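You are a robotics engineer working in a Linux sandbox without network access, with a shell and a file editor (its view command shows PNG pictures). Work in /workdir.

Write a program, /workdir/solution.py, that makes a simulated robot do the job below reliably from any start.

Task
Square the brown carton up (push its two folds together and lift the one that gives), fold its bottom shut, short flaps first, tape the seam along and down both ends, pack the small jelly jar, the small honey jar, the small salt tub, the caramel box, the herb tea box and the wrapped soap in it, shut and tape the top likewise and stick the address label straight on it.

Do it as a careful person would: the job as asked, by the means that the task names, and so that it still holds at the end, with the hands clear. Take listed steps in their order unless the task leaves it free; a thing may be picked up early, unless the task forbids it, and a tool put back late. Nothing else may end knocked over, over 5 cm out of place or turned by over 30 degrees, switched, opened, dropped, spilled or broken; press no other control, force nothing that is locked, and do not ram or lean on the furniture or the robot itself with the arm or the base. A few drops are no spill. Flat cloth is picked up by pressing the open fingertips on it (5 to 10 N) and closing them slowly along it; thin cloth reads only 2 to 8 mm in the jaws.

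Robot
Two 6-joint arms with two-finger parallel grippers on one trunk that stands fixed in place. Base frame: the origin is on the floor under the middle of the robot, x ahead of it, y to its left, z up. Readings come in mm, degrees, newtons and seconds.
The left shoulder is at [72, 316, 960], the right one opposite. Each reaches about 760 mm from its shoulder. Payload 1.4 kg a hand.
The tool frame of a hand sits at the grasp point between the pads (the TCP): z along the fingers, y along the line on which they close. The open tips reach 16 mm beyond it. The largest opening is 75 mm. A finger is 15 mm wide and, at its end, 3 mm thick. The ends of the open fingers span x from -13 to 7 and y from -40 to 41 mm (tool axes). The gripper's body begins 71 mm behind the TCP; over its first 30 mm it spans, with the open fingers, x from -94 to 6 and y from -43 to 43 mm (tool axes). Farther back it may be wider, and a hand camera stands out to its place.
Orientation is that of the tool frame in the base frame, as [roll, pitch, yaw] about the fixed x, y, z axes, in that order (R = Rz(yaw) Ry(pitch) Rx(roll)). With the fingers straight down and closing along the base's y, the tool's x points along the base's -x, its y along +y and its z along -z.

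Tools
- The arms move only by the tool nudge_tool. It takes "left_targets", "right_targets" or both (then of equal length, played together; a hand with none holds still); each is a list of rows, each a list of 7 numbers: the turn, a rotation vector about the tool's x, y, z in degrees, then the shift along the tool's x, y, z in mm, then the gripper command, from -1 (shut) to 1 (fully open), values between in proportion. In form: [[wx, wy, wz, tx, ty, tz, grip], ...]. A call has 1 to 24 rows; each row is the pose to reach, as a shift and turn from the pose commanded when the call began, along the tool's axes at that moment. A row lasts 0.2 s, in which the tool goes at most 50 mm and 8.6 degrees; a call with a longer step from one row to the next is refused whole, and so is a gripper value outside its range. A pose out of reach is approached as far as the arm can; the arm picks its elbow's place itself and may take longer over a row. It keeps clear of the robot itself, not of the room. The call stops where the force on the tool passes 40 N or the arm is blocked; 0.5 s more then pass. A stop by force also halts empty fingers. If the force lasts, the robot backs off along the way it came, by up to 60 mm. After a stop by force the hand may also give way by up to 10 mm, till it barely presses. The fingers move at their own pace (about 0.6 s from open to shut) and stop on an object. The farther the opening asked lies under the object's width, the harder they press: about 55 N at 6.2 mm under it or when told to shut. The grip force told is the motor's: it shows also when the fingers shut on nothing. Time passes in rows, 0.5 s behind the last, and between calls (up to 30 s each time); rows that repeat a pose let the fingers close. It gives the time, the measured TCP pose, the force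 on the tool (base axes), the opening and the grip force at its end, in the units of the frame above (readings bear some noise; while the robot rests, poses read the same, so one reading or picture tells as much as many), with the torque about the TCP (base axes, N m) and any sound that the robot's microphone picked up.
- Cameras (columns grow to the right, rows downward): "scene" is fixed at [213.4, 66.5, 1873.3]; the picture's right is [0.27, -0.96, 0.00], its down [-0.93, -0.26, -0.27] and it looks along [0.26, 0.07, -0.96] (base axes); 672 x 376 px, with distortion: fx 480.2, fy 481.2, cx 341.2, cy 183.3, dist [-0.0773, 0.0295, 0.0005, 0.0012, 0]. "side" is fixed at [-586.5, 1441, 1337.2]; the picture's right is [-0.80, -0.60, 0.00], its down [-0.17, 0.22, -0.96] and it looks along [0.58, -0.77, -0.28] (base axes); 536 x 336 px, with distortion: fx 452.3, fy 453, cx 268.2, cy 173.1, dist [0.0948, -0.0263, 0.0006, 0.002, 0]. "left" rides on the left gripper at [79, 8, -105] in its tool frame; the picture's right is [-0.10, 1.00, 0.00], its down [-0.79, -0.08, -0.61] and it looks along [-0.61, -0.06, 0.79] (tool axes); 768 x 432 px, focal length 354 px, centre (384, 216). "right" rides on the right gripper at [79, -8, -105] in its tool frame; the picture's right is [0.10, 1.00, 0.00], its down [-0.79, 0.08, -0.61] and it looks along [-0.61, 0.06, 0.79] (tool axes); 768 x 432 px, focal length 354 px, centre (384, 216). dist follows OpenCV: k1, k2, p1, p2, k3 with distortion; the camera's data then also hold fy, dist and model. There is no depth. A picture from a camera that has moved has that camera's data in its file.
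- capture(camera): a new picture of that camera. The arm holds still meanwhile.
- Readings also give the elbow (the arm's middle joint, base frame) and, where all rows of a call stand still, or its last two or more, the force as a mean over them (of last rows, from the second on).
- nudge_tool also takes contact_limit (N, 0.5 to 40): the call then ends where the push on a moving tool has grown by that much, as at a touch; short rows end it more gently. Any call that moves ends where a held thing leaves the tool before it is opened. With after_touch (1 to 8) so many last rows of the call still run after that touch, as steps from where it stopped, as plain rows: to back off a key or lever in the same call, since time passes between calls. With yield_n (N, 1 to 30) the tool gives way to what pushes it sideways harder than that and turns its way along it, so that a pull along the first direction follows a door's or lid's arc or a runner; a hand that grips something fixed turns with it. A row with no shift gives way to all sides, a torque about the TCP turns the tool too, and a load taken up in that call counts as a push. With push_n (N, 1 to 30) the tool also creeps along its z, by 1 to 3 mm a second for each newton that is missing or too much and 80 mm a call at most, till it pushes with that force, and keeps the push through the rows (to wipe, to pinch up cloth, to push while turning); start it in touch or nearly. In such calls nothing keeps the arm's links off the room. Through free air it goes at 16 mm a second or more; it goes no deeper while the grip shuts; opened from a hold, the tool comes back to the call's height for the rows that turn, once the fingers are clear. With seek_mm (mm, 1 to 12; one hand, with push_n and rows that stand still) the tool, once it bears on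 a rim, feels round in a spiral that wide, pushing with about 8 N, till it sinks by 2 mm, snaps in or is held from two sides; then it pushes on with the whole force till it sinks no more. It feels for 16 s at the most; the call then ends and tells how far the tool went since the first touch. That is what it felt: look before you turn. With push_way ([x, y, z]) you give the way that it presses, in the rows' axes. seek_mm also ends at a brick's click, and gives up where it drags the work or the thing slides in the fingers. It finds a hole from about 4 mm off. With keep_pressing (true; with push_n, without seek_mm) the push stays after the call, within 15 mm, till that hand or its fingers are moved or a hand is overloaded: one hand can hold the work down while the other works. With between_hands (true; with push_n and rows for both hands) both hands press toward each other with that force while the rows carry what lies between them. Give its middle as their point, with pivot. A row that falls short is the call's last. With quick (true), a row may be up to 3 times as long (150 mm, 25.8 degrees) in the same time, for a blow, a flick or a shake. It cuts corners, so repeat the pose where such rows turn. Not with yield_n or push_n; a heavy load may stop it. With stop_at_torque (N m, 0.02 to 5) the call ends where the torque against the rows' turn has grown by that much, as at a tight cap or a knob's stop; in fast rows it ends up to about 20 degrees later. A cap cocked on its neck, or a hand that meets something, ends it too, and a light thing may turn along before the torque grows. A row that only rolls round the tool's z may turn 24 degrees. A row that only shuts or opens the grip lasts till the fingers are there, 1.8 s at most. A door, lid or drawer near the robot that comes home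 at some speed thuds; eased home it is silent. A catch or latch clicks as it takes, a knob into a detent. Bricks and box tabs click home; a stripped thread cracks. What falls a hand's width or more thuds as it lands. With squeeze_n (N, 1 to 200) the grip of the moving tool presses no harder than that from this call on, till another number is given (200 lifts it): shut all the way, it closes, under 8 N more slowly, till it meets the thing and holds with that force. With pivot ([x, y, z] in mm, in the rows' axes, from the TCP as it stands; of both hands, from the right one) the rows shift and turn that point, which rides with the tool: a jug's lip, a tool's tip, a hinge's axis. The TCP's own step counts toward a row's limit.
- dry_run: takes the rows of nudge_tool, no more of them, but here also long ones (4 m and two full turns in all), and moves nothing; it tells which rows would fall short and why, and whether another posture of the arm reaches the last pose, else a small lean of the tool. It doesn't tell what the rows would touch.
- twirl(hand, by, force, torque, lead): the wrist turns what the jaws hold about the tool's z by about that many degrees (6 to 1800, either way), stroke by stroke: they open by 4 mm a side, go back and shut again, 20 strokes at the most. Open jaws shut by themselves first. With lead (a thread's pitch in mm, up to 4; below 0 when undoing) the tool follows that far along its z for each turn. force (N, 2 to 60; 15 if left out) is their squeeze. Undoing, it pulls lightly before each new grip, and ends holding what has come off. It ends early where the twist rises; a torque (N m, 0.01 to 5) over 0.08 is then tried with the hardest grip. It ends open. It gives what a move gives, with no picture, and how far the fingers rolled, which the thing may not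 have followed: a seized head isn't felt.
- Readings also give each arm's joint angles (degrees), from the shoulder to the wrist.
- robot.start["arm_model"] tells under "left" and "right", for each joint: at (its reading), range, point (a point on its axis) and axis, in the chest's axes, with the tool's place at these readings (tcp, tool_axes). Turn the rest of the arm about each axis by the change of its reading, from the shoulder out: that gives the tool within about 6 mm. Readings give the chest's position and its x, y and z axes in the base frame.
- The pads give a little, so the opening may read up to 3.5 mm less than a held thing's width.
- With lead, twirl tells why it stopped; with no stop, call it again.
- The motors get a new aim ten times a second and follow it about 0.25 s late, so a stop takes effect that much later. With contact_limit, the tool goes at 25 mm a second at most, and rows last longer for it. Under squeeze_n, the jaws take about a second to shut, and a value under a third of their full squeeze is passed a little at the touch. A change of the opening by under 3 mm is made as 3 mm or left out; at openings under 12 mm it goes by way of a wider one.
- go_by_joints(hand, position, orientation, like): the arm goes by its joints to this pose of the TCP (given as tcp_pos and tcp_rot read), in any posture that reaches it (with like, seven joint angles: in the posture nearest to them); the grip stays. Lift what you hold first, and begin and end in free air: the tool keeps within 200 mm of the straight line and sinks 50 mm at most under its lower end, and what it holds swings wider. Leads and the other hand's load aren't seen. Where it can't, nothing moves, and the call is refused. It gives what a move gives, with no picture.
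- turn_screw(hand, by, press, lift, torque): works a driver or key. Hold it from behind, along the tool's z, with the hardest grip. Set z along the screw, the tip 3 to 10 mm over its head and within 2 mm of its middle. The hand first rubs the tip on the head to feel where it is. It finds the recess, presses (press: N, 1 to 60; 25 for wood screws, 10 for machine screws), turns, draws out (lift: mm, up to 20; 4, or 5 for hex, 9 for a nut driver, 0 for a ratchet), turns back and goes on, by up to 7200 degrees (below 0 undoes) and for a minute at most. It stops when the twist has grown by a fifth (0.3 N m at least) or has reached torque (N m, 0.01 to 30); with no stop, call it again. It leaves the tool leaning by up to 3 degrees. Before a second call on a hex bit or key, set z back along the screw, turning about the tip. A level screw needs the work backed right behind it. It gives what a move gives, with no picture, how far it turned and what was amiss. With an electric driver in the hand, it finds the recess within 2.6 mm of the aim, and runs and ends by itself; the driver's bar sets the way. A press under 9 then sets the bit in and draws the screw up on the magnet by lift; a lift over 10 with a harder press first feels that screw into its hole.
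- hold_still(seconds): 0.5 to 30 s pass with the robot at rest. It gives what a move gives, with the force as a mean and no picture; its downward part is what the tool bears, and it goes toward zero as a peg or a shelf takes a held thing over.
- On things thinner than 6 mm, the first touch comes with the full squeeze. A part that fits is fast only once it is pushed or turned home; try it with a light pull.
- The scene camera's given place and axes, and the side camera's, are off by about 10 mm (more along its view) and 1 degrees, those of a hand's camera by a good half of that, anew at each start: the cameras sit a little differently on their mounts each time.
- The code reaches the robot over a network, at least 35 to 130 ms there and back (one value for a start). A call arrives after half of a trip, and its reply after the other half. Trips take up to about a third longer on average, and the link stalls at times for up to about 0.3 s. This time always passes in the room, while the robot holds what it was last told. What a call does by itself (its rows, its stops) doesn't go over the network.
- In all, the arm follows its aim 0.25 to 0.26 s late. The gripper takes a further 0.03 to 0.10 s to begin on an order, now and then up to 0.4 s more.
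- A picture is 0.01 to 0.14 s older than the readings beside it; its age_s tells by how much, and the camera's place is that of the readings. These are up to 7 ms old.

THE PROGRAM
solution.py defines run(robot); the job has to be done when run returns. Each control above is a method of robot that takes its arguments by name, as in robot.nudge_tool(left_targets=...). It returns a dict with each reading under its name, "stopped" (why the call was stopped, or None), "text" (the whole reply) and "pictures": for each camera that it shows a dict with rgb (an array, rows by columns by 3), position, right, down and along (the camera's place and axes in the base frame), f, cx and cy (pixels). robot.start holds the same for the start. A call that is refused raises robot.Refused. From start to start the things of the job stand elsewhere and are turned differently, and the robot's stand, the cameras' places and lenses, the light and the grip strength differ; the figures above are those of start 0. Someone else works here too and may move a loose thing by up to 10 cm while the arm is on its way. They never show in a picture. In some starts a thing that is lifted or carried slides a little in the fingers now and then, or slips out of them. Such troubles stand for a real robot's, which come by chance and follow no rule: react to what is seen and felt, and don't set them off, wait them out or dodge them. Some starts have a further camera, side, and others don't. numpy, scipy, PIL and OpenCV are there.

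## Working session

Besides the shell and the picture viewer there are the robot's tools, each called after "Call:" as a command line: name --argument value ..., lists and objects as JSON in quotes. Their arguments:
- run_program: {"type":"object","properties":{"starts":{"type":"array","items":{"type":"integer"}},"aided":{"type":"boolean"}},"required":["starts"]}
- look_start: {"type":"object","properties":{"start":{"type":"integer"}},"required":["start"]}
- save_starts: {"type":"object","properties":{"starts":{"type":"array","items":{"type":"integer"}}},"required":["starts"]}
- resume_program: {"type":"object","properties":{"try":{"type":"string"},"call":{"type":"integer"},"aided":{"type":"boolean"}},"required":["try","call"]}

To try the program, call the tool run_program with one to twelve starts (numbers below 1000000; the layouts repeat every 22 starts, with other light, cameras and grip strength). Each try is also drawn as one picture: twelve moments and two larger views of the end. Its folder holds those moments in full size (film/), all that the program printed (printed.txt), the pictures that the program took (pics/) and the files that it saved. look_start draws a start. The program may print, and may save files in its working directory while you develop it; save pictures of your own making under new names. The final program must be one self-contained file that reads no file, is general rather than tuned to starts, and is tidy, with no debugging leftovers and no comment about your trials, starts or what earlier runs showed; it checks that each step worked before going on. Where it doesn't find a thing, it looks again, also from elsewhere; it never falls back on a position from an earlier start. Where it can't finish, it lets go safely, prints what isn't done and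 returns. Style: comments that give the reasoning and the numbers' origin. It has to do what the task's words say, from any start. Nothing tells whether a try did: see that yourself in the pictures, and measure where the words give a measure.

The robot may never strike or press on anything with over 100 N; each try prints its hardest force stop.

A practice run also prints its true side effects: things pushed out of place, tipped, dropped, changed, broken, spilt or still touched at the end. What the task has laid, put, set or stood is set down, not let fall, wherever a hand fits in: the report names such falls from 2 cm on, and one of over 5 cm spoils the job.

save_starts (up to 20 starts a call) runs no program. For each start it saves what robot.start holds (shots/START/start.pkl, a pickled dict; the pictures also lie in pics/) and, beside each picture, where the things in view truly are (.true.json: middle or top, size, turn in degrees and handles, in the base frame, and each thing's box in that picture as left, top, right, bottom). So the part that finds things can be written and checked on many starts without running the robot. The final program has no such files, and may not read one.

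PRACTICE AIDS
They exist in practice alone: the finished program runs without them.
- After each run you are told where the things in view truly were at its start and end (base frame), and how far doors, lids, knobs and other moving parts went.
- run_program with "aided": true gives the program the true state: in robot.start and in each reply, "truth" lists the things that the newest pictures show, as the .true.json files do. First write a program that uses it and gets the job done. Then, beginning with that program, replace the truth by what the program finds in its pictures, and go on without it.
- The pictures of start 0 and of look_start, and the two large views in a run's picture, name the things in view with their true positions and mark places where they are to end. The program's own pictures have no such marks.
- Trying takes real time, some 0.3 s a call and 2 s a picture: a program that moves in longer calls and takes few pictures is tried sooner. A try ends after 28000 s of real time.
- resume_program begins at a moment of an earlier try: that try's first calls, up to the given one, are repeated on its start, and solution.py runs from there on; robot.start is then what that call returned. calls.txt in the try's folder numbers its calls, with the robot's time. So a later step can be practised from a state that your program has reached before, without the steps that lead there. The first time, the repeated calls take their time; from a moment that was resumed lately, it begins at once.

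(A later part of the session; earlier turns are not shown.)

View /workdir/v/a.png

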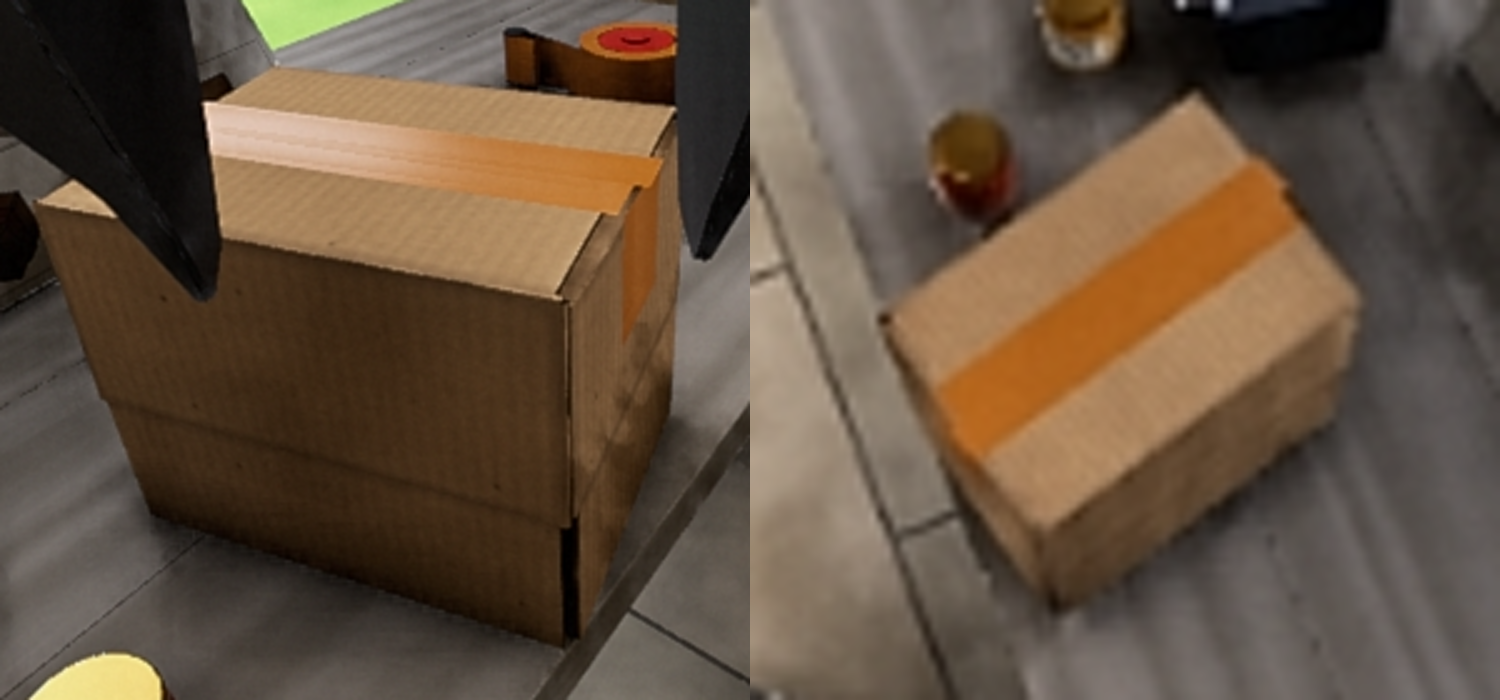

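```bash
cd /workdir; wc -l src/*.py; cat src/b_arm.py
```

```text
  210 src/a_geom.py
  312 src/b_arm.py
  308 src/c_see.py
  310 src/d_things.py
  112 src/e_survey.py
  101 src/f_carry.py
  203 src/g_open.py
  192 src/h_fold.py
  234 src/i_tape.py
 1982 total
# =====================================================================================
# Driving the arms. The joints are springs around their command, so a push is made by
# commanding the deflection that it needs, and is felt as the deflection that is left.
# =====================================================================================
STIFFNESS = V(80, 80, 80, 10, 10, 10)  # N m per radian
STICTION = V(.25, .6, .55, .42, .42, .42)  # degrees that a joint stops short of its command
PLAY = V(.1, .07, .03, .05, .06, .06)  # degrees that a link trails its motor

# An arm's error against its readings: joint offsets, flex (degrees per N m), the shift and
# the tilt of its foot, the shift and the turn of its camera. Usual values and their spread:
OFFSET, FLEX, FOOT, TILT, CAM_SHIFT, CAM_TURN = (slice(0, 6), slice(6, 12), slice(12, 15), slice(15, 17),
                                                 slice(17, 20), slice(20, 23))
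USUAL_ERROR = np.r_[0, -.5, .5, 0, 0, 0, [.08] * 3, [.65] * 3, 0, 0, 1, 0, -.8, [0] * 6]
ERROR_SPREAD = np.r_[.8, 1, 1, 2.3, 2, 2, [.04] * 3, [.3] * 3, 3, 3, 2, .3, .3, [5] * 3, [.5] * 3]


def opening(mm):
    """The gripper command for this gap."""
    return mm / 37.5 - 1


class Arm:
    def __init__(self, bot, name):
        self.bot, self.name, self.side = bot, name, -1 if name == 'left' else 1
        self.usual, self.spread = USUAL_ERROR.copy(), ERROR_SPREAD.copy()
        self.error = self.usual.copy()
        # The readings are true to some mm with the hand upright over the middle of its work.
        self.home_q = inverse(self.side, V(450, -200 * self.side, 780), tool())[0]
        self.home_torque = own_weight(self.side, self.home_q)
        self.load = None  # the weight in hand (N) and its middle in tool axes
        self.held = None  # balls that cover the thing in hand
        self.grip, self.push, self.lag = 1.0, None, np.zeros(6)
        self.recalibrate()
        self.resync()

    @property
    def gap(self):
        return self.bot.reading[self.name + '_finger_gap']

    @property
    def pushing(self):
        return 0 * X if self.push is None else self.push[0]

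    def joints(self):
        """The motors' angles, from the pose reading, which has the finer steps."""
        r = self.bot.reading
        R = Rotation.from_euler('xyz', r[self.name + '_tcp_rot'], degrees=True).as_matrix()
        return inverse(self.side, V(*r[self.name + '_tcp_pos']), R)[0]

    def foot(self, error):
        """The tilt and the shift that take the ideal arm to the real one."""
        T = rv(np.r_[error[TILT], 0])
        bent = self.home_q + error[OFFSET] + error[FLEX] * self.home_torque
        return T, forward(self.side, self.home_q)[0] + error[FOOT] - T @ forward(self.side, bent)[0]

    def recalibrate(self):
        self.tilt, self.shift = self.foot(self.error)
        self.bias = self.error[OFFSET] + self.error[FLEX] * self.home_torque

    def resync(self):
        """After a stop, the controller's command is where the arm stands."""
        q = self.joints()
        self.push, self.trim, self.lag = None, 0 * X, np.zeros(6)
        self.command, self.goal, self.aim = q + self.deflection(q, None), q, self.pose()

    def burden(self, q, push):
        """Joint torques from the load in hand and from the push (force, point) being made."""
        torque = np.zeros(6)
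        if self.load:
            torque -= lever(self.side, q, self.load[1]) @ Z * self.load[0]
        if push is not None:
            torque -= lever(self.side, q, push[1]) @ push[0]
        return torque

    def deflection(self, q, push):
        return -np.degrees(self.burden(q, push) / STIFFNESS)

    def torque(self, q, push=None):
        return own_weight(self.side, q) + self.burden(q, push)

    def real(self, q, push=None):
        """The true pose at these motor angles."""
        p, R, _ = forward(self.side, q + self.error[OFFSET] + self.error[FLEX] * self.torque(q, push))
        return self.tilt @ p + self.shift, self.tilt @ R

    def pose(self):
        return self.real(self.joints() - PLAY * self.lag / STICTION, self.push)

    def at(self, point):
        p, R = self.pose()
        return p + R @ point

    def reach(self, p, R):
        """Motor angles for true poses, without the change of flex, and their margin to the limits."""
        q, margin = inverse(self.side, (p - self.shift) @ self.tilt, self.tilt.T @ R)
        q = q - self.bias
        return q, np.minimum(margin, np.minimum(q - Q_LO, Q_HI - q).min(-1))

    def motors(self, p, R, push=None):
        q, margin = self.reach(p, R)
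        return q - self.error[FLEX] * (self.torque(q, push) - self.home_torque), margin

    def reaching(self, R, *places, point=0 * X):
        """These tool axes, leant outward as little as gives the joints 6 degrees to spare at all the places."""
        axis = np.cross(places[0] - base(self.side), Z)
        return max((rot(axis, lean) @ R for lean in range(0, 50, 3)),
                   key=lambda A: min(6, *(self.reach(p - A @ point, A)[1] for p in places)))

    def balls(self, q=None, gap=None):
        q = self.goal if q is None else q
        middles, radii = arm_balls(self.side, q + self.bias, (self.grip + 1) * 37.5 if gap is None else gap, self.held)
        return middles @ self.tilt.T + self.shift, radii

    def detours(self, q):
        """q itself, and postures near it with the hand drawn up, back or out."""
        p, R, _ = forward(self.side, q)
        out = unit((p - base(self.side)) * LEVEL)
        aside = np.cross(out, Z) * self.side
        found = [q]
        for d in (Z * 50, Z * 100, Z * 170, -R[:, 2] * 50, -R[:, 2] * 100, Z * 90 - out * 70, Z * 150 - out * 120,
                  Z * 110 + aside * 110):
            x = q
            for _ in range(4):  # damped least squares, in which a degree counts as 1.2 mm
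                axes, origins, p1, R1 = joint_axes(self.side, x)
                M = np.c_[np.radians(np.cross(axes, p1 - origins)), axes * 1.2]
                x = x + np.linalg.solve(M @ M.T + 0.5 * np.eye(6), M @ np.r_[p + d - p1, rotvec(R @ R1.T) * 1.2])
                x = np.clip(x, np.maximum(Q_LO + 6, V(-180, -180, 40, -180, -180, -180)), Q_HI - 6)
            found.append(x)
        return np.array(found)

    def felt(self, point=TIP):
        """The force that the hand exerts at this point of the tool."""
        q = self.joints()
        torque = np.radians(self.command - q - self.deflection(q, None)) * STIFFNESS
        trust = 1 / (np.radians(STICTION) * STIFFNESS)
        return np.linalg.lstsq(lever(self.side, q, point) * trust[:, None], torque * trust, rcond=None)[0]

    def lacking(self, point, across=np.eye(3)):
        """The further push with which this point of the tool would be where it is aimed, seen through a projection."""
        M = lever(self.side, self.joints(), point)
        give = 1000 * M.T @ (M / STIFFNESS[:, None])  # mm per N
        return np.linalg.solve(give, across @ (self.aim[0] + self.aim[1] @ point - self.at(point)))

    def plan(self, ways, point=0 * X, step=44, turn=7.8, rows=None, by_joints=False):
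        """Rows along waypoints (where `point` of the tool goes, tool axes, grip, push there).

        What a waypoint leaves out, or gives as None, stays as it was.
        """
        (p0, R0), grip, push, out = self.aim, self.grip, self.push, []
        for way in ways:
            to, R, new_grip, force = (*way, None, None, None)[:4]
            R = R0 if R is None else R
            start = p0 + R0 @ point
            to = start if to is None else to
            p, spin = to - R @ point, rotvec(R0.T @ R)
            grip = grip if new_grip is None else new_grip
            before = 0 * X if push is None else push[0]
            push = push if force is None else (force, point if point.any() else TIP)
            (qa, _), (qb, margin) = self.motors(p0, R0), self.motors(p, R)
            if margin < -8:
                raise Failed(f'the {self.name} hand cannot reach {to.round()}')
            count = rows or max(1, int(np.ceil(max(norm(to - start) / step, norm(p - p0) / step, norm(spin) / turn,
                                                   abs(qb - qa).max() / turn * by_joints))))
            for t in np.arange(1, count + 1) / count:
                now = None if push is None else (before + (push[0] - before) * t, push[1])
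                Rt = R0 @ rv(spin * t)
                q = qa + (qb - qa) * t if by_joints else self.motors(start + (to - start) * t - Rt @ point, Rt, now)[0]
                out.append((q, grip, now, (p, R)))
            p0, R0 = p, R
        return out


class Bot:
    def __init__(self, robot):
        self.robot, self.reading = robot, robot.start
        self.left, self.right = self.arms = Arm(self, 'left'), Arm(self, 'right')
        self.scene_error, self.greys = np.zeros(6), {}
        self.heard = ''
        # The plate that carries both shoulders; the controller refuses to come near it.
        self.room = [block((42, 0, 872), (140, 430, 38))]
        self.things = []

    def other(self, arm):
        return self.right if arm is self.left else self.left

    def call(self, name, **arguments):
        reply = getattr(self.robot, name)(**arguments)
        if 'left_tcp_pos' in reply:
            self.reading = reply
        self.heard += ' '.join(line for line in reply['text'].split('\n') if 'heard' in line)
        return reply

    def look(self, arm=None):
        """A new picture from this hand, or from the scene camera."""
        name = arm.name if arm else 'scene'
        return View(self.call('capture', camera=name)['pictures'][name], self, arm)

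    def play(self, plans, **options):
        """Plays the arms' rows together. Tells whether they ran to their end."""
        count = max(map(len, plans.values()))
        commands = {}
        for arm, plan in plans.items():
            commands[arm] = []
            for q, grip, push, aim in plan + plan[-1:] * (count - len(plan)):
                arm.lag = np.clip(arm.lag + q - arm.goal, -STICTION, STICTION)
                command = np.clip(q + arm.deflection(q, push) + arm.lag * (1 + PLAY / STICTION), Q_LO + 1.5, Q_HI - 1.5)
                command[2] = max(command[2], FORE_BEND + 16)
                commands[arm].append((command, grip))
                arm.goal, arm.grip, arm.push, arm.aim, arm.trim = q, grip, push, aim, 0 * X
        rows, last = {arm: [] for arm in plans}, {arm: arm.command for arm in plans}
        for i in range(count):
            parts = 1  # a row may go 50 mm and 8.6 degrees
            for arm in plans:
                p, R, _ = forward(arm.side, np.array([last[arm], commands[arm][i][0]]))
                parts = max(parts, int(np.ceil(max(norm(p[1] - p[0]) / 46, norm(rotvec(R[0].T @ R[1])) / 8))))
            for arm in plans:
                q, grip = commands[arm][i]
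                rows[arm] += [(last[arm] + (q - last[arm]) * j / parts, grip) for j in range(1, parts + 1)]
                last[arm] = q
        for i in range(0, len(rows[arm]), 24):
            targets = {}
            for arm in plans:
                p0, R0, _ = forward(arm.side, arm.command)
                chunk = rows[arm][i:i + 24]
                p, R, _ = forward(arm.side, np.array([q for q, _ in chunk]))
                targets[arm.name + '_targets'] = np.c_[rotvec(R0.T @ R), (p - p0) @ R0, [g for _, g in chunk]].tolist()
                arm.command = chunk[-1][0]
            reply = self.call('nudge_tool', **targets, **options)
            short = [arm for arm in plans
                     if reply['stopped'] or any(k.startswith(arm.name) and 'out of reach' in k for k in reply)]
            for arm in short:
                arm.resync()
            if short:
                return False
        return True

    def move(self, arm, to=None, R=None, grip=None, force=None, **how):
        return self.play({arm: arm.plan([(to, R, grip, force)], **how)})

    def move_both(self, left, right, **how):
        """Both hands go to their waypoints in step."""
        ways = dict(zip(self.arms, (left, right)))
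        how.setdefault('rows', max(len(arm.plan([way], **how)) for arm, way in ways.items()))
        return self.play({arm: arm.plan([way], **how) for arm, way in ways.items()})

    def creep(self, arm, ways, point=TIP, most=15, answer=None, rows=1, rolling=False):
        """Goes through waypoints as a stiff arm would: after each, the push is put right by what it lacked.

        When rolling, that is done only across the waypoints' own push. answer(push) gives the other arm's rows.
        """
        for to, R, grip, force in ways:
            force = arm.pushing - arm.trim if force is None else force
            across = np.eye(3) - rolling * np.outer(force, force) / (force @ force + 1e-6)
            push = force + across @ (arm.trim + arm.lacking(point, across))
            push = push * min(1, most / (norm(push) + 1e-6))
            plans = {arm: arm.plan([(to, R, grip, push)], point, rows=rows)}
            if self.play({**plans, self.other(arm): answer(push)} if answer else plans):
                arm.trim = push - force

    def obstacles(self, *spared):
        return self.room + [b for t in self.things if t not in spared and t.x is not None for b in t.blocks()]

    def clearance(self, arm, q, gap, blocks, touching=False, other=None):
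        """How near the arm comes to anything at q[..., 6]. The finger ends may be meant to touch."""
        middles, radii = arm.balls(q, gap)
        d = middles[..., 2] - TABLE
        for box in blocks:
            d = np.minimum(d, block_distance(middles, box))
        if touching:
            d[..., FINGER_ENDS] = 99
        for middle, radius in zip(*(other or self.other(arm).balls())):
            d = np.minimum(d, norm(middles - middle) - radius - 10)
        return (d - radii).min(-1)

    def rate(self, arm, tcps, Rs, gap, blocks, room=20, touching=True, other=None, weight=1):
        """Merit of hand poses [choice, step]: their clearance up to `room` mm and their margin up to 15 degrees."""
        q, margin = arm.reach(tcps, np.broadcast_to(Rs, tcps.shape + (3,)))
        merit = np.minimum(margin.min(-1), 15) - 100 * (margin.min(-1) < 2)
        within = merit > -50
        merit[within] += weight * np.minimum(self.clearance(arm, q[within], gap, blocks, touching, other).min(-1), room)
        return merit

    def route(self, arm, to, R, grip=None, point=0 * X, spared=()):
        """Rows to a pose, by way of the two detours that keep best clear of everything (30 mm if they can)."""
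        grip = arm.grip if grip is None else grip
        gap, blocks = (max(grip, arm.grip) + 1) * 37.5, self.obstacles(*spared)
        goal, margin = arm.reach(to - R @ point, R)
        if margin < -5:
            raise Failed(f'the {arm.name} hand cannot reach {to.round()}')

        def cost(qa, qb, count):
            q = qa[..., None, :] + (qb - qa)[..., None, :] * np.linspace(0, 1, count)[:, None]
            p, Rs, _ = forward(arm.side, q)
            turn = np.arccos(np.clip(((Rs[..., 1:, :, :] * Rs[..., :-1, :, :]).sum((-1, -2)) - 1) / 2, -1, 1))
            rows = np.maximum(norm(np.diff(p, axis=-2)) / 44, np.degrees(turn) / 7.8).sum(-1)
            near = np.maximum(0, 30 - self.clearance(arm, q, gap, blocks))
            return rows * (1 + (near ** 2 / 60 + 3 * np.maximum(0, near - 24)).mean(-1)) + 0.3 * (rows > 0.01)

        outs, ins = arm.detours(arm.reach(*arm.aim)[0]), arm.detours(goal)
        total = cost(outs[0], outs, 5)[:, None] + cost(outs[:, None], ins[None], 12) + cost(ins, goal, 5)
        i, j = np.unravel_index(total.argmin(), total.shape)
        ways = [arm.real(q) for q in [outs[i]] * bool(i) + [ins[j]] * bool(j)] + [(to - R @ point, R)]
        return arm.plan([(*way, grip, 0 * X) for way in ways], by_joints=True)

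    def go(self, arm, to, R, grip=None, **how):
        """Goes to a pose in free air. There the arm must lie at its command; if not, a stop has shifted that."""
        for _ in range(3):
            if self.play({arm: self.route(arm, to, R, grip, **how)}):
                if abs((arm.joints() - arm.goal) / STICTION).max() < (3 if arm.load is None else 6):
                    return
                arm.resync()
        raise Failed(f'the {arm.name} arm was stopped on its way')
```

```bash
cd /workdir; cat src/i_tape.py; cat dev/m.py dev/hooks.py
```

```text
# =====================================================================================
# Taping. The gun's axes: u from the handle to the roller, v toward the blade, w up as it lies.
# =====================================================================================
# The hand takes the handle from above with its camera toward the roller, leaning 20 degrees to clear the roll.
GUN_GRIP, GUN_GRIP_AT = frame(V(sind(20), 0, -cosd(20)), -Y), V(45, 0, -6)
ROLLER = V(235, -33, 0)
ROLLER_IN_HAND = (ROLLER - GUN_GRIP_AT) @ GUN_GRIP


def gun_axes(a, angle):
    """The gun upright, to be drawn along -a, with its handle `angle` over the level."""
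    u, v = a * cosd(angle) - Z * sind(angle), a * sind(angle) + Z * cosd(angle)
    return np.c_[u, v, np.cross(u, v)]


def gun_hand(carton, along, over, angle):
    """The hand's pose with the roller's middle so far along the seam and so high over the top."""
    a = toward(carton.x[2])
    R = gun_axes(a, angle) @ GUN_GRIP
    return carton.top + a * along + Z * over - R @ ROLLER_IN_HAND, R


def gun_grip(x, grip=(GUN_GRIP_AT, GUN_GRIP)):
    """The hand's pose on the gun as it lies at x."""
    return local(x, grip[0] + Z * Gun.AXIS), rot(Z, x[2]) @ grip[1]


def seize_gun(bot, grip):
    R, gun = bot.right, bot.gun
    for _ in range(4):
        p, A = gun_grip(gun.x, grip)
        bot.go(R, p + Z * 90, R.reaching(A, p + Z * 90), 1)
        if follow(bot, gun, None, R) > 20:
            continue
        p, A = gun_grip(gun.x, grip)
        if R.reach(p, A)[1] < -3:
            return False
        bot.play({R: R.plan([(p + Z * 35, A), (p + Z * 12,), (p,)], step=20)})
        if R.pose()[0][2] < p[2] + 8:
            bot.play({R: R.plan([(None, None, -1)], rows=6)}, squeeze_n=200)
            if 18 < R.gap < 28:
                balls = V(*[(u, 0, 0, 15) for u in (-50, -25, 0, 25, 50)], *[(*V(133, 25, 0) + c, 28) for c in ring(30, 0, 6)],
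                          (235, -33, -16, 14), (235, -33, 16, 14), (195, -15, 0, 26), (90, -20, -24, 18), (140, -28, -24, 14))
                R.held = np.c_[(balls[:, :3] - grip[0]) @ grip[1], balls[:, 3]]
                R.load = 4.3, (V(105, 10, 0) - grip[0]) @ grip[1]
                bot.move(R, p + Z * 45, step=15)
                if R.gap > 18:
                    bot.things.remove(gun)
                    return True
                R.load = R.held = None
        bot.play({R: R.plan([(None, None, 1), (p + Z * 45,)])})
    raise Failed('the tape gun could not be picked up')


def lay_gun(bot, x, grip):
    R, (p, A) = bot.right, gun_grip(x, grip)
    if norm(R.aim[0] - p) > 150:
        bot.go(R, p + Z * 100, R.reaching(A, p + Z * 100))
    bot.play({R: R.plan([(p + Z * 40, A), (p + Z * 15,), (p + Z * 2,)], step=20)})
    R.load = R.held = None
    bot.move(R, p, rows=2)
    bot.move(R, grip=1)
    bot.play({R: R.plan([(p + Z * 40,), (p + Z * 90, R.reaching(A, p + Z * 90))], step=25)})
    bot.gun.x = x
    bot.things.append(bot.gun)


def rate_gun(bot, xs, grip):
    """The merit of these places of the gun for a grip: the hand's room and reach."""
    ps, As = (V(*part) for part in zip(*[gun_grip(x, grip) for x in xs]))
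    return bot.rate(bot.right, ps[:, None] + V(0 * Z, 45 * Z), As[:, None], 75, bot.obstacles(bot.gun), room=10)


def clear_for(bot, poses):
    """Sets aside the goods that the right hand would meet at these poses."""
    R = bot.right
    zone = [block(middle * LEVEL + Z * TABLE, (radius, radius, 99)) for pose in poses
            for middle, radius in zip(*R.balls(R.reach(*pose)[0], 75)) if middle[2] - radius < TABLE + 66]
    for item in bot.items:
        if item in bot.things and distance(item.p, zone) < 24:
            set_aside(bot, item, zone + work_zone(bot)[2:])


def shift_gun(bot, goal):
    """Moves the gun with the camera toward the handle's end. That grip is of no use for taping, but reaches farther."""
    grips = [(V(u, 0, -6), frame(V(sind(lean), 0, -cosd(lean)), Y)) for u in (42, 20, 0) for lean in (20, 30, 40)]
    for _ in range(3):
        grip = max(grips, key=lambda g: rate_gun(bot, (bot.gun.x, goal), g).min() + 0.1 * g[0][0])
        clear_for(bot, [gun_grip(x, grip) for x in (bot.gun.x, goal)])
        if seize_gun(bot, grip):
            return lay_gun(bot, goal, grip)
    raise Failed('the tape gun is out of reach')


def handy_place(bot):
    """The place nearest to the gun's own where the taping grip reaches it. The wrist's roll is what limits it."""
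    xs = bot.gun.x + grid(np.arange(-140, 21, 10), np.arange(-60, 61, 15), np.arange(0, 46, 5))
    rim_points = V(*[local(x, np.r_[grid((-55, 0, 55), (-12, 12), [30]), ring(55, 30) + V(133, 22, 0), [(245, -45, 30)]]) for x in xs])
    room = np.minimum(distance(rim_points, bot.obstacles(bot.gun)).min(1), distance(rim_points, work_zone(bot)[2:]).min(1) - 10)
    merit = np.minimum(rate_gun(bot, xs, (GUN_GRIP_AT, GUN_GRIP)), 17) * 3 + np.minimum(room, 15) \
        - 0.05 * norm((xs - bot.gun.x) * V(1, 1, 3))
    return xs[merit.argmax()]


def take_gun(bot):
    R, gun = bot.right, bot.gun
    for _ in range(3):
        if min(R.reach(p + Z * rise, A)[1] for p, A in [gun_grip(gun.x)] for rise in (0, 45)) < 2:
            bot.gun_home = gun.x.copy() if bot.gun_home is None else bot.gun_home
            shift_gun(bot, handy_place(bot))
        if seize_gun(bot, (GUN_GRIP_AT, GUN_GRIP)):
            return lift(bot, R, height=60)
    raise Failed('the tape gun is out of reach')


def put_gun(bot):
    lay_gun(bot, bot.gun.x, (GUN_GRIP_AT, GUN_GRIP))


def beside_gun(bot, spots, Rs, gap, gun_poses):
    """Of all these places for the left fingertips and tool axes, the pair that leaves the gun most room; earlier ones are liked better."""
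    L, R = bot.arms
    balls = [R.balls(R.reach(*gun_hand(bot.carton, *pose))[0]) for pose in gun_poses]
    spots, Rs = np.repeat(spots, len(Rs), 0), np.tile(Rs, (len(spots), 1, 1))
    merit = bot.rate(L, (spots - Rs @ TIP)[:, None] + V(0 * Z, 40 * Z), Rs[:, None], gap, bot.obstacles(bot.carton),
                     other=[np.concatenate(part) for part in zip(*balls)])
    best = (merit - 20 * Rs[:, 2, 2] - 6 * np.arange(len(spots)) / len(spots)).argmax()
    return spots[best], Rs[best]


def hold_shut(bot):
    """The left fingertips press one long flap each down, near the near end, and come together as the flaps sink."""
    L, carton = bot.left, bot.carton
    az = carton.x[2]
    Rs = V(*[frame(toward(az + skew) * sind(lean) - Z * cosd(lean), toward(az + skew + 90))
             for skew in (0, -15, 15, -30) for lean in (20, 30, 40, 50)])
    spot, A = beside_gun(bot, carton.top - toward(az) * V([60], [75]), Rs, 50, ((END - 16, 12, 80), (45, 12, 85)))
    bot.go(L, spot + Z * 70, A, 1, point=TIP)
    bot.play({L: L.plan([(spot + Z * height, None, opening(gap), -Z * force) for height, gap, force in
                         ((40, 75, 2), (28, 72, 7), (18, 65, 10), (10, 55, 13), (3, 48, 16), (0, 44, 20))], TIP, rows=2)})
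    carton.expect(left=90, right=90, far=90, near=90)
    if L.at(TIP)[2] > spot[2] + 10:
        raise Failed('the long flaps do not lie flat')


def roller(bot):
    """Where the roller's middle is: along the seam, to its left, and over the top."""
    return (bot.right.at(ROLLER_IN_HAND) - bot.carton.top) @ rot(Z, bot.carton.x[2])


def guide(bot, pose, push=(0, 0)):
    """Takes the roller to (along the seam, over the top, the handle's angle) with a push (along, up). Tells its error."""
    L, R, a = bot.left, bot.right, toward(bot.carton.x[2])
    p, A = gun_hand(bot.carton, *pose)

    def answer(force):  # the left hand takes most of the level push, which would tip the carton
        return L.plan([(None, None, None, Z * L.pushing[2] - 0.7 * force * LEVEL)], TIP, rows=2)

    bot.creep(R, [(p + A @ ROLLER_IN_HAND, A, None, a * push[0] + Z * push[1])], ROLLER_IN_HAND, 20,
              answer if L.pushing[2] < -5 else None, rows=2, rolling=True)
    return roller(bot) - V(pose[0], 0, pose[1])


def roll(bot, path, push, cut=0):
    """Lands the roller on a face, presses it along a path of poses and lifts it off. Tells how much deeper the face lay.

    On so soft an arm one newton throws the roller 15 mm, so it touches before it pushes, and rounds no edge while it does.
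    With `cut`, the handle is tilted on by so much at the end, which sets the blade on the tape.
    """
    path, inward, bot.heard = V(*path), np.r_[unit(V(*push)), 0], ''
    poses = [pose for old, new in zip(path, path[1:]) for pose in
             np.linspace(old, new, 2 + int(norm((new - old) * V(1, 1, 2)) / 21))[1:]]
    poses += [path[-1] + Z * cut * share for share in (0.5, 1) if cut]
    for strength in (1, 1.1, 1.25):
        for depth, force in ((-8, 0), (-8, 0), (5, 0.5), (5, 0.5), (0, 0.4 * norm(V(*push)))):
            guide(bot, path[0] + inward * depth, inward * force)
        for pose in [path[0]] + poses:
            error = guide(bot, pose, V(*push) * strength)
            if norm(error) > 24:
                break
        guide(bot, pose, inward * 0.5)
        guide(bot, pose - inward * 9)
        if norm(error) <= 24 and 'rip' in bot.heard:
            return error[::2] @ inward[:2]
        bot.play({bot.right: bot.right.plan([(*gun_hand(bot.carton, *(pose - inward * 25)), None, 0 * X) for pose in (pose, path[0])])})
    raise Failed('the tape did not take')


def brace(bot):
    """The left hand presses on the top, clear of the gun, so that the carton stands the push on its near wall."""
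    L, carton = bot.left, bot.carton
    _, a, n, _ = carton.placed(carton.x)
    Rs = V(*[leaning(tilt, carton.x[2] + az, carton.x[2] + camera) for tilt in (20, 30, 40) for az in (-60, -40, -20, 0)
             for camera in range(90, 271, 30)])
    spot, A = beside_gun(bot, carton.top + grid((-10, 10, -30, 30), (20, 40), [0]) @ V(a, n, Z), Rs, 0,
                         ((-100, 12, 45), (-END, DOWN, 38), (-END, DOWN, 60)))
    bot.go(L, spot + Z * 35, A, -1, point=TIP)
    bot.play({L: L.plan([(spot, None, None, -2 * Z), (None, None, None, -24 * Z)], TIP, rows=3)})


END = LONG / 2 + CARD + 12  # the roller's middle when it bears on an end wall
DOWN = -58  # the tape is to go 50 mm down each end


def tape(bot):
    """Draws one strip up the far wall, along the seam and down the near wall, and cuts it there.

    Tape comes off the roll, with a rip, only where the roller presses: with 14 N on the springy flaps, 8 N on a wall.
    """
    L, R, carton = bot.left, bot.right, bot.carton
    hold_shut(bot)
    st(bot)
    bot.go(R, *gun_hand(carton, END + 20, 25, 65))
    bot.play({R: R.plan([gun_hand(carton, END + 18, -30, 80), gun_hand(carton, END + 18, DOWN, 96)], step=25)})
    deeper = roll(bot, ((END, DOWN, 96), (END, -6, 90)), (-8, 0))
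    carton.x[:2] -= toward(carton.x[2])[:2] * np.clip(deeper, -8, 8)
    gt(bot)
    guide(bot, (END + 6, 18, 86))
    guide(bot, (END - 12, 22, 84))
    roll(bot, ((99, 12, 82), (60, 12, 82)), (0, -11))
    gt(bot)
    lift(bot, L, height=50)
    rest(bot, L)
    roll(bot, ((62, 12, 78), (0, 12, 65), (-50, 12, 52), (-100, 12, 45)), (0, -15))
    gt(bot)
    brace(bot)
    guide(bot, (-END + 4, 21, 42))
    guide(bot, (-END - 9, 12, 40))
    gt(bot)
    roll(bot, ((-END, -9, 38), (-END, DOWN, 38)), (10, 0), cut=22)
    gt(bot)
    guide(bot, (-END - 28, DOWN + 10, 52))
    lift(bot, L, height=50)
    rest(bot, L)
def s_room(bot):
    choose_places(bot); LOG('places',bot.flat_place,bot.places); make_room(bot)
def s_stand(bot):
    stand(bot,'on flaps')
def s_twist(bot):
    twist_left(bot); follow(bot,bot.carton,None)
def s_long(bot):
    fold_long(bot); watch(bot,*bot.arms); follow(bot,bot.carton,None,*bot.arms)
def s_putgun(bot):
    put_gun(bot); watch(bot,*bot.arms); follow(bot,bot.carton,None,*bot.arms)
STEPS=[('survey',s_survey),('room',s_room),('drag',drag),('open',open_tube),('stand',s_stand),('fold',fold_far),('near',fold_near),('twist',s_twist),('long',s_long),('gun',take_gun),('tape',tape),('putgun',s_putgun)]
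def run(robot): stages(robot,STEPS)
# ---------------- dev hooks (never in the final file) ----------------
import pickle,glob,sys,time,os,json,traceback
np.set_printoptions(precision=1,suppress=True,linewidth=200)
_log=open('log.txt','w',buffering=1) if os.path.basename(os.getcwd())[:3].isdigit() else sys.stdout
def LOG(*a): print(*a,file=_log)
DEV={'n':0,'truth':{},'tn':{},'pics':[]}
_call=Bot.call
def _c(self,name,**kw):
    r=_call(self,name,**kw); DEV['n']+=1
    if name=='capture':
        for t in r.get('truth',[]): DEV['truth'][t['name']]=t; DEV['tn'][t['name']]=DEV['n']
        DEV['pics'].append(dict(n=DEV['n'],cam=kw['camera'],pic={k:v for k,v in r['pictures'][kw['camera']].items() if k!='rgb'},r=dict({k:v for k,v in self.reading.items() if k not in('pictures','text','arm_model')},truth=r.get('truth',[])),
            arms={a.name:{k:(np.copy(getattr(a,k)) if k in('lag','error') else getattr(a,k)) for k in('lag','error','load','push','held')} for a in self.arms},scene_error=self.scene_error.copy(),stage=DEV.get('stage'),things=[(type(t).__name__,t.name,getattr(t,'state',None),None if t.x is None else np.copy(t.x)) for t in self.things]))
    ex=[l for l in r['text'].split('\n') if any(w in l for w in('heard','leant','out of reach','slip','left the'))]
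    if r.get('stopped') or ex: LOG('   !',DEV['n'],r.get('stopped') or '',' '.join(ex).replace('out of reach, approached as far as the arm can','')[:150])
    return r
Bot.call=_c
def _who():
    f=sys._getframe(2); o=[]
    while f and len(o)<2:
        if f.f_code.co_name not in('move','move_both','creep','play','_p','<listcomp>','<lambda>'): o.append(f'{f.f_code.co_name}')
        f=f.f_back
    return '<'.join(o)
_play=Bot.play
QUIET=('guide',)
def _p(self,plans,**kw):
    clear={a:self.clearance(a,np.array([r[0] for r in pl]),(pl[-1][1]+1)*37.5,self.room+[b for t in self.things if t.x is not None and t.name in('instruction board','label') for b in t.blocks()],True).min() for a,pl in plans.items()}
    ok=_play(self,plans,**kw)
    if _who().startswith('go<'):
        for a in plans:
            d=(a.joints()-a.goal)/STICTION
            if abs(d).max()>2: LOG('      dq',d.round(1))
    if _who().split('<')[0] not in QUIET: LOG(f"#{DEV['n']} t{self.reading['clock']:.0f} {_who()}",*[f"| {a.name[0]} {a.at(TIP).round().astype(int)} e{(a.pose()[0]-a.aim[0]).round().astype(int)} f{a.felt(a.push[1] if a.push is not None else TIP).round(1)} g{a.gap:.0f}"+(f' CLEAR{clear[a]:.0f}' if clear[a]<5 else '') for a in plans])
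    elif DEV.get('rolllog',1):
        R=self.right; M=rot(Z,self.carton.x[2]); LOG('   r',DEV['n'],roller(self).round(),'e',((R.at(ROLLER_IN_HAND)-R.aim[0]-R.aim[1]@ROLLER_IN_HAND)@M).round(),'p',(R.pushing@M).round())
    return ok
Bot.play=_p
NAMES={'herb tea box':'herb tea box','jelly jar':'small jelly jar','salt tub':'small salt tub','caramel box':'caramel box','honey jar':'small honey jar','soap':'wrapped soap','label':'address label','tape gun':'red tape gun'}
def err(t,T):
    u=T.get(NAMES.get(t.name))
    if t.name=='flat carton' and 'brown carton' in T: u=T['brown carton']; return t.x-np.r_[(V(*u['centre'])+toward(u['yaw'])*75)[:2],u['yaw']]
    if u is None or t.x is None: return None
    if t.name=='tape gun': return np.r_[t.x[:2]-u['handles'][0][:2],wrap(t.x[2]-u['yaw'])]
    if t.name=='label': return np.r_[t.x[:2]-u['centre'][:2],wrap(t.x[2]-u['yaw']-90)]
    return np.r_[t.x[:2]-u['centre'][:2],0 if t.round else wrap(t.x[2]-u['yaw'],90 if 'tea' in t.name else 180)]
def ctruth(fresh=3):
    T={k:t for k,t in DEV['truth'].items() if DEV['tn'][k]>DEV['n']-fresh}; o=''
    for k in ('brown carton','brown carton inside'):
        if k in T: t=T[k]; o+=f" {k[6:7]}{k[13:15]} {[int(v) for v in t.get('centre',t.get('top'))]} yaw {t.get('yaw')} tilt {t.get('tilt')};"
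    for k,t in sorted(T.items(),key=lambda kt:kt[0].split()[::-1]):
        if 'now' in t: o+=' '+''.join(w[0] for w in k.split()[2:4])+f"={t['now']:.0f}"
    return o
def st(bot,cam='scene'): bot.call('capture',camera=cam); LOG('      TRUE',ctruth(1))
def save(bot,name):
    robot,bot.robot,r=bot.robot,None,bot.reading; bot.reading=None
    pickle.dump((DEV['n'],r['clock'],r['left_tcp_pos'],r['right_tcp_pos'],DEV['truth']),open(f'ck_{name}.key','wb'))
    arms=[{k:v for k,v in a.__dict__.items() if k!='bot'} for a in bot.arms]
    def flat(v):
        if isinstance(v,Thing): return ('THING',id(v),type(v).__name__,{k:(('FN',x.__name__) if callable(x) else x) for k,x in v.__dict__.items()})
        if isinstance(v,Arm): return ('ARM',v.name)
        return [flat(x) for x in v] if isinstance(v,list) else v
    pickle.dump((arms,{k:flat(v) for k,v in bot.__dict__.items() if k not in('left','right','arms','robot','reading')}),open(f'ck_{name}.pkl','wb'))
    bot.robot,bot.reading=robot,r; LOG(f'CKPT {name} call {DEV["n"]} t {r["clock"]:.0f}')
def load(bot,f):
    arms,rest_=pickle.load(open(f,'rb')); made={}
    for a,d in zip(bot.arms,arms): a.__dict__.update(d)
    def un(v):
        if isinstance(v,tuple) and len(v) and isinstance(v[0],str):
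            if v[0]=='FN': return globals()[v[1]]
            if v[0]=='ARM': return getattr(bot,v[1])
            if v[0]=='THING':
                if v[1] not in made: t=made[v[1]]=object.__new__(globals()[v[2]]); t.__dict__.update({k:un(x) for k,x in v[3].items()})
                return made[v[1]]
        return [un(x) for x in v] if isinstance(v,list) else v
    bot.__dict__.update({k:un(v) for k,v in rest_.items()})
    if not bot.greys: bot.greys={k:[V(95,90,86)] for k in('left','right','scene')}
def restore(bot):
    r=bot.reading
    if r['clock']<1: return None
    for f in sorted(glob.glob('/workdir/runs/*/ck_*.key'))[::-1]:
        n,c,l,rr,T=pickle.load(open(f,'rb'))
        if abs(c-r['clock'])<.3 and norm(V(*l)-r['left_tcp_pos'])<1 and norm(V(*rr)-r['right_tcp_pos'])<1:
            load(bot,f[:-3]+'pkl'); DEV['n']=n; DEV['truth']=T; DEV['tn']={k:-99 for k in T}; LOG('restored',f); return os.path.basename(f)[3:-4]
    raise Exception('no checkpoint')
def stages(robot,steps):
    bot=Bot(robot); at=restore(bot)
    try:
        for name,f in steps:
            if at and name!=at: continue
            at=None; DEV['stage']=name; save(bot,name); f(bot)
        save(bot,'end'); print('DONE',round(bot.reading['clock']))
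    except Exception as e:
        LOG('FAILED',DEV['stage'],traceback.format_exc()[-900:] if not isinstance(e,Failed) else e); print('FAILED',DEV['stage'],repr(e)[:200])
    pickle.dump(DEV['pics'],open('pics.pkl','wb'))
def report(bot):
    for t in bot.things:
        e=err(t,DEV['truth']); LOG('   ',t.name,None if t.x is None else t.x.round(),'err',e,round(t.support,2),t.found)

_follow=follow
def follow(bot,thing,*cams):
    t0=time.process_time(); d=_follow(bot,thing,*cams)
    LOG(f'    saw {thing.name} {thing.x.round()} moved {d:.0f} sup {thing.support:.2f}/{thing.found} sc {getattr(thing,'score',0):.2f} cpu {time.process_time()-t0:.1f} err',err(thing,DEV['truth']),ctruth(len(cams)) if isinstance(thing,Carton) else ''); return d
def s_survey(bot):
    survey(bot,look_round(bot)); report(bot); LOG('fence',bot.fence,'edge',bot.edge,bot.scene_error)
def gt(bot):
    bot.call('capture',camera='scene'); g=DEV['truth'].get('red tape gun'); c=bot.carton; _,a,n,_=c.placed(c.x); M=np.c_[a,n,Z]
    LOG('      roller',((bot.right.at(ROLLER_IN_HAND)-c.top)@M).round(),'f',(bot.right.felt(ROLLER_IN_HAND)@M).round(),'gun',groller(g,c,M) if DEV['tn'].get('red tape gun')==DEV['n'] else '',ctruth(1).split('cin')[-1][:62])

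def groller(g,c,M):
    h=V(*g['handles'][0]); d=unit(V(*g['centre'])-h); w=unit(np.cross(d@M*V(1,0,1)@M.T,Z)); w=M[:,1]*1.0
    u=rot(w,11)@d; v=rot(w,-90)@u
    return 'true',((h+235*u-33*v-c.top)@M).round().tolist(),g['tilt']
```

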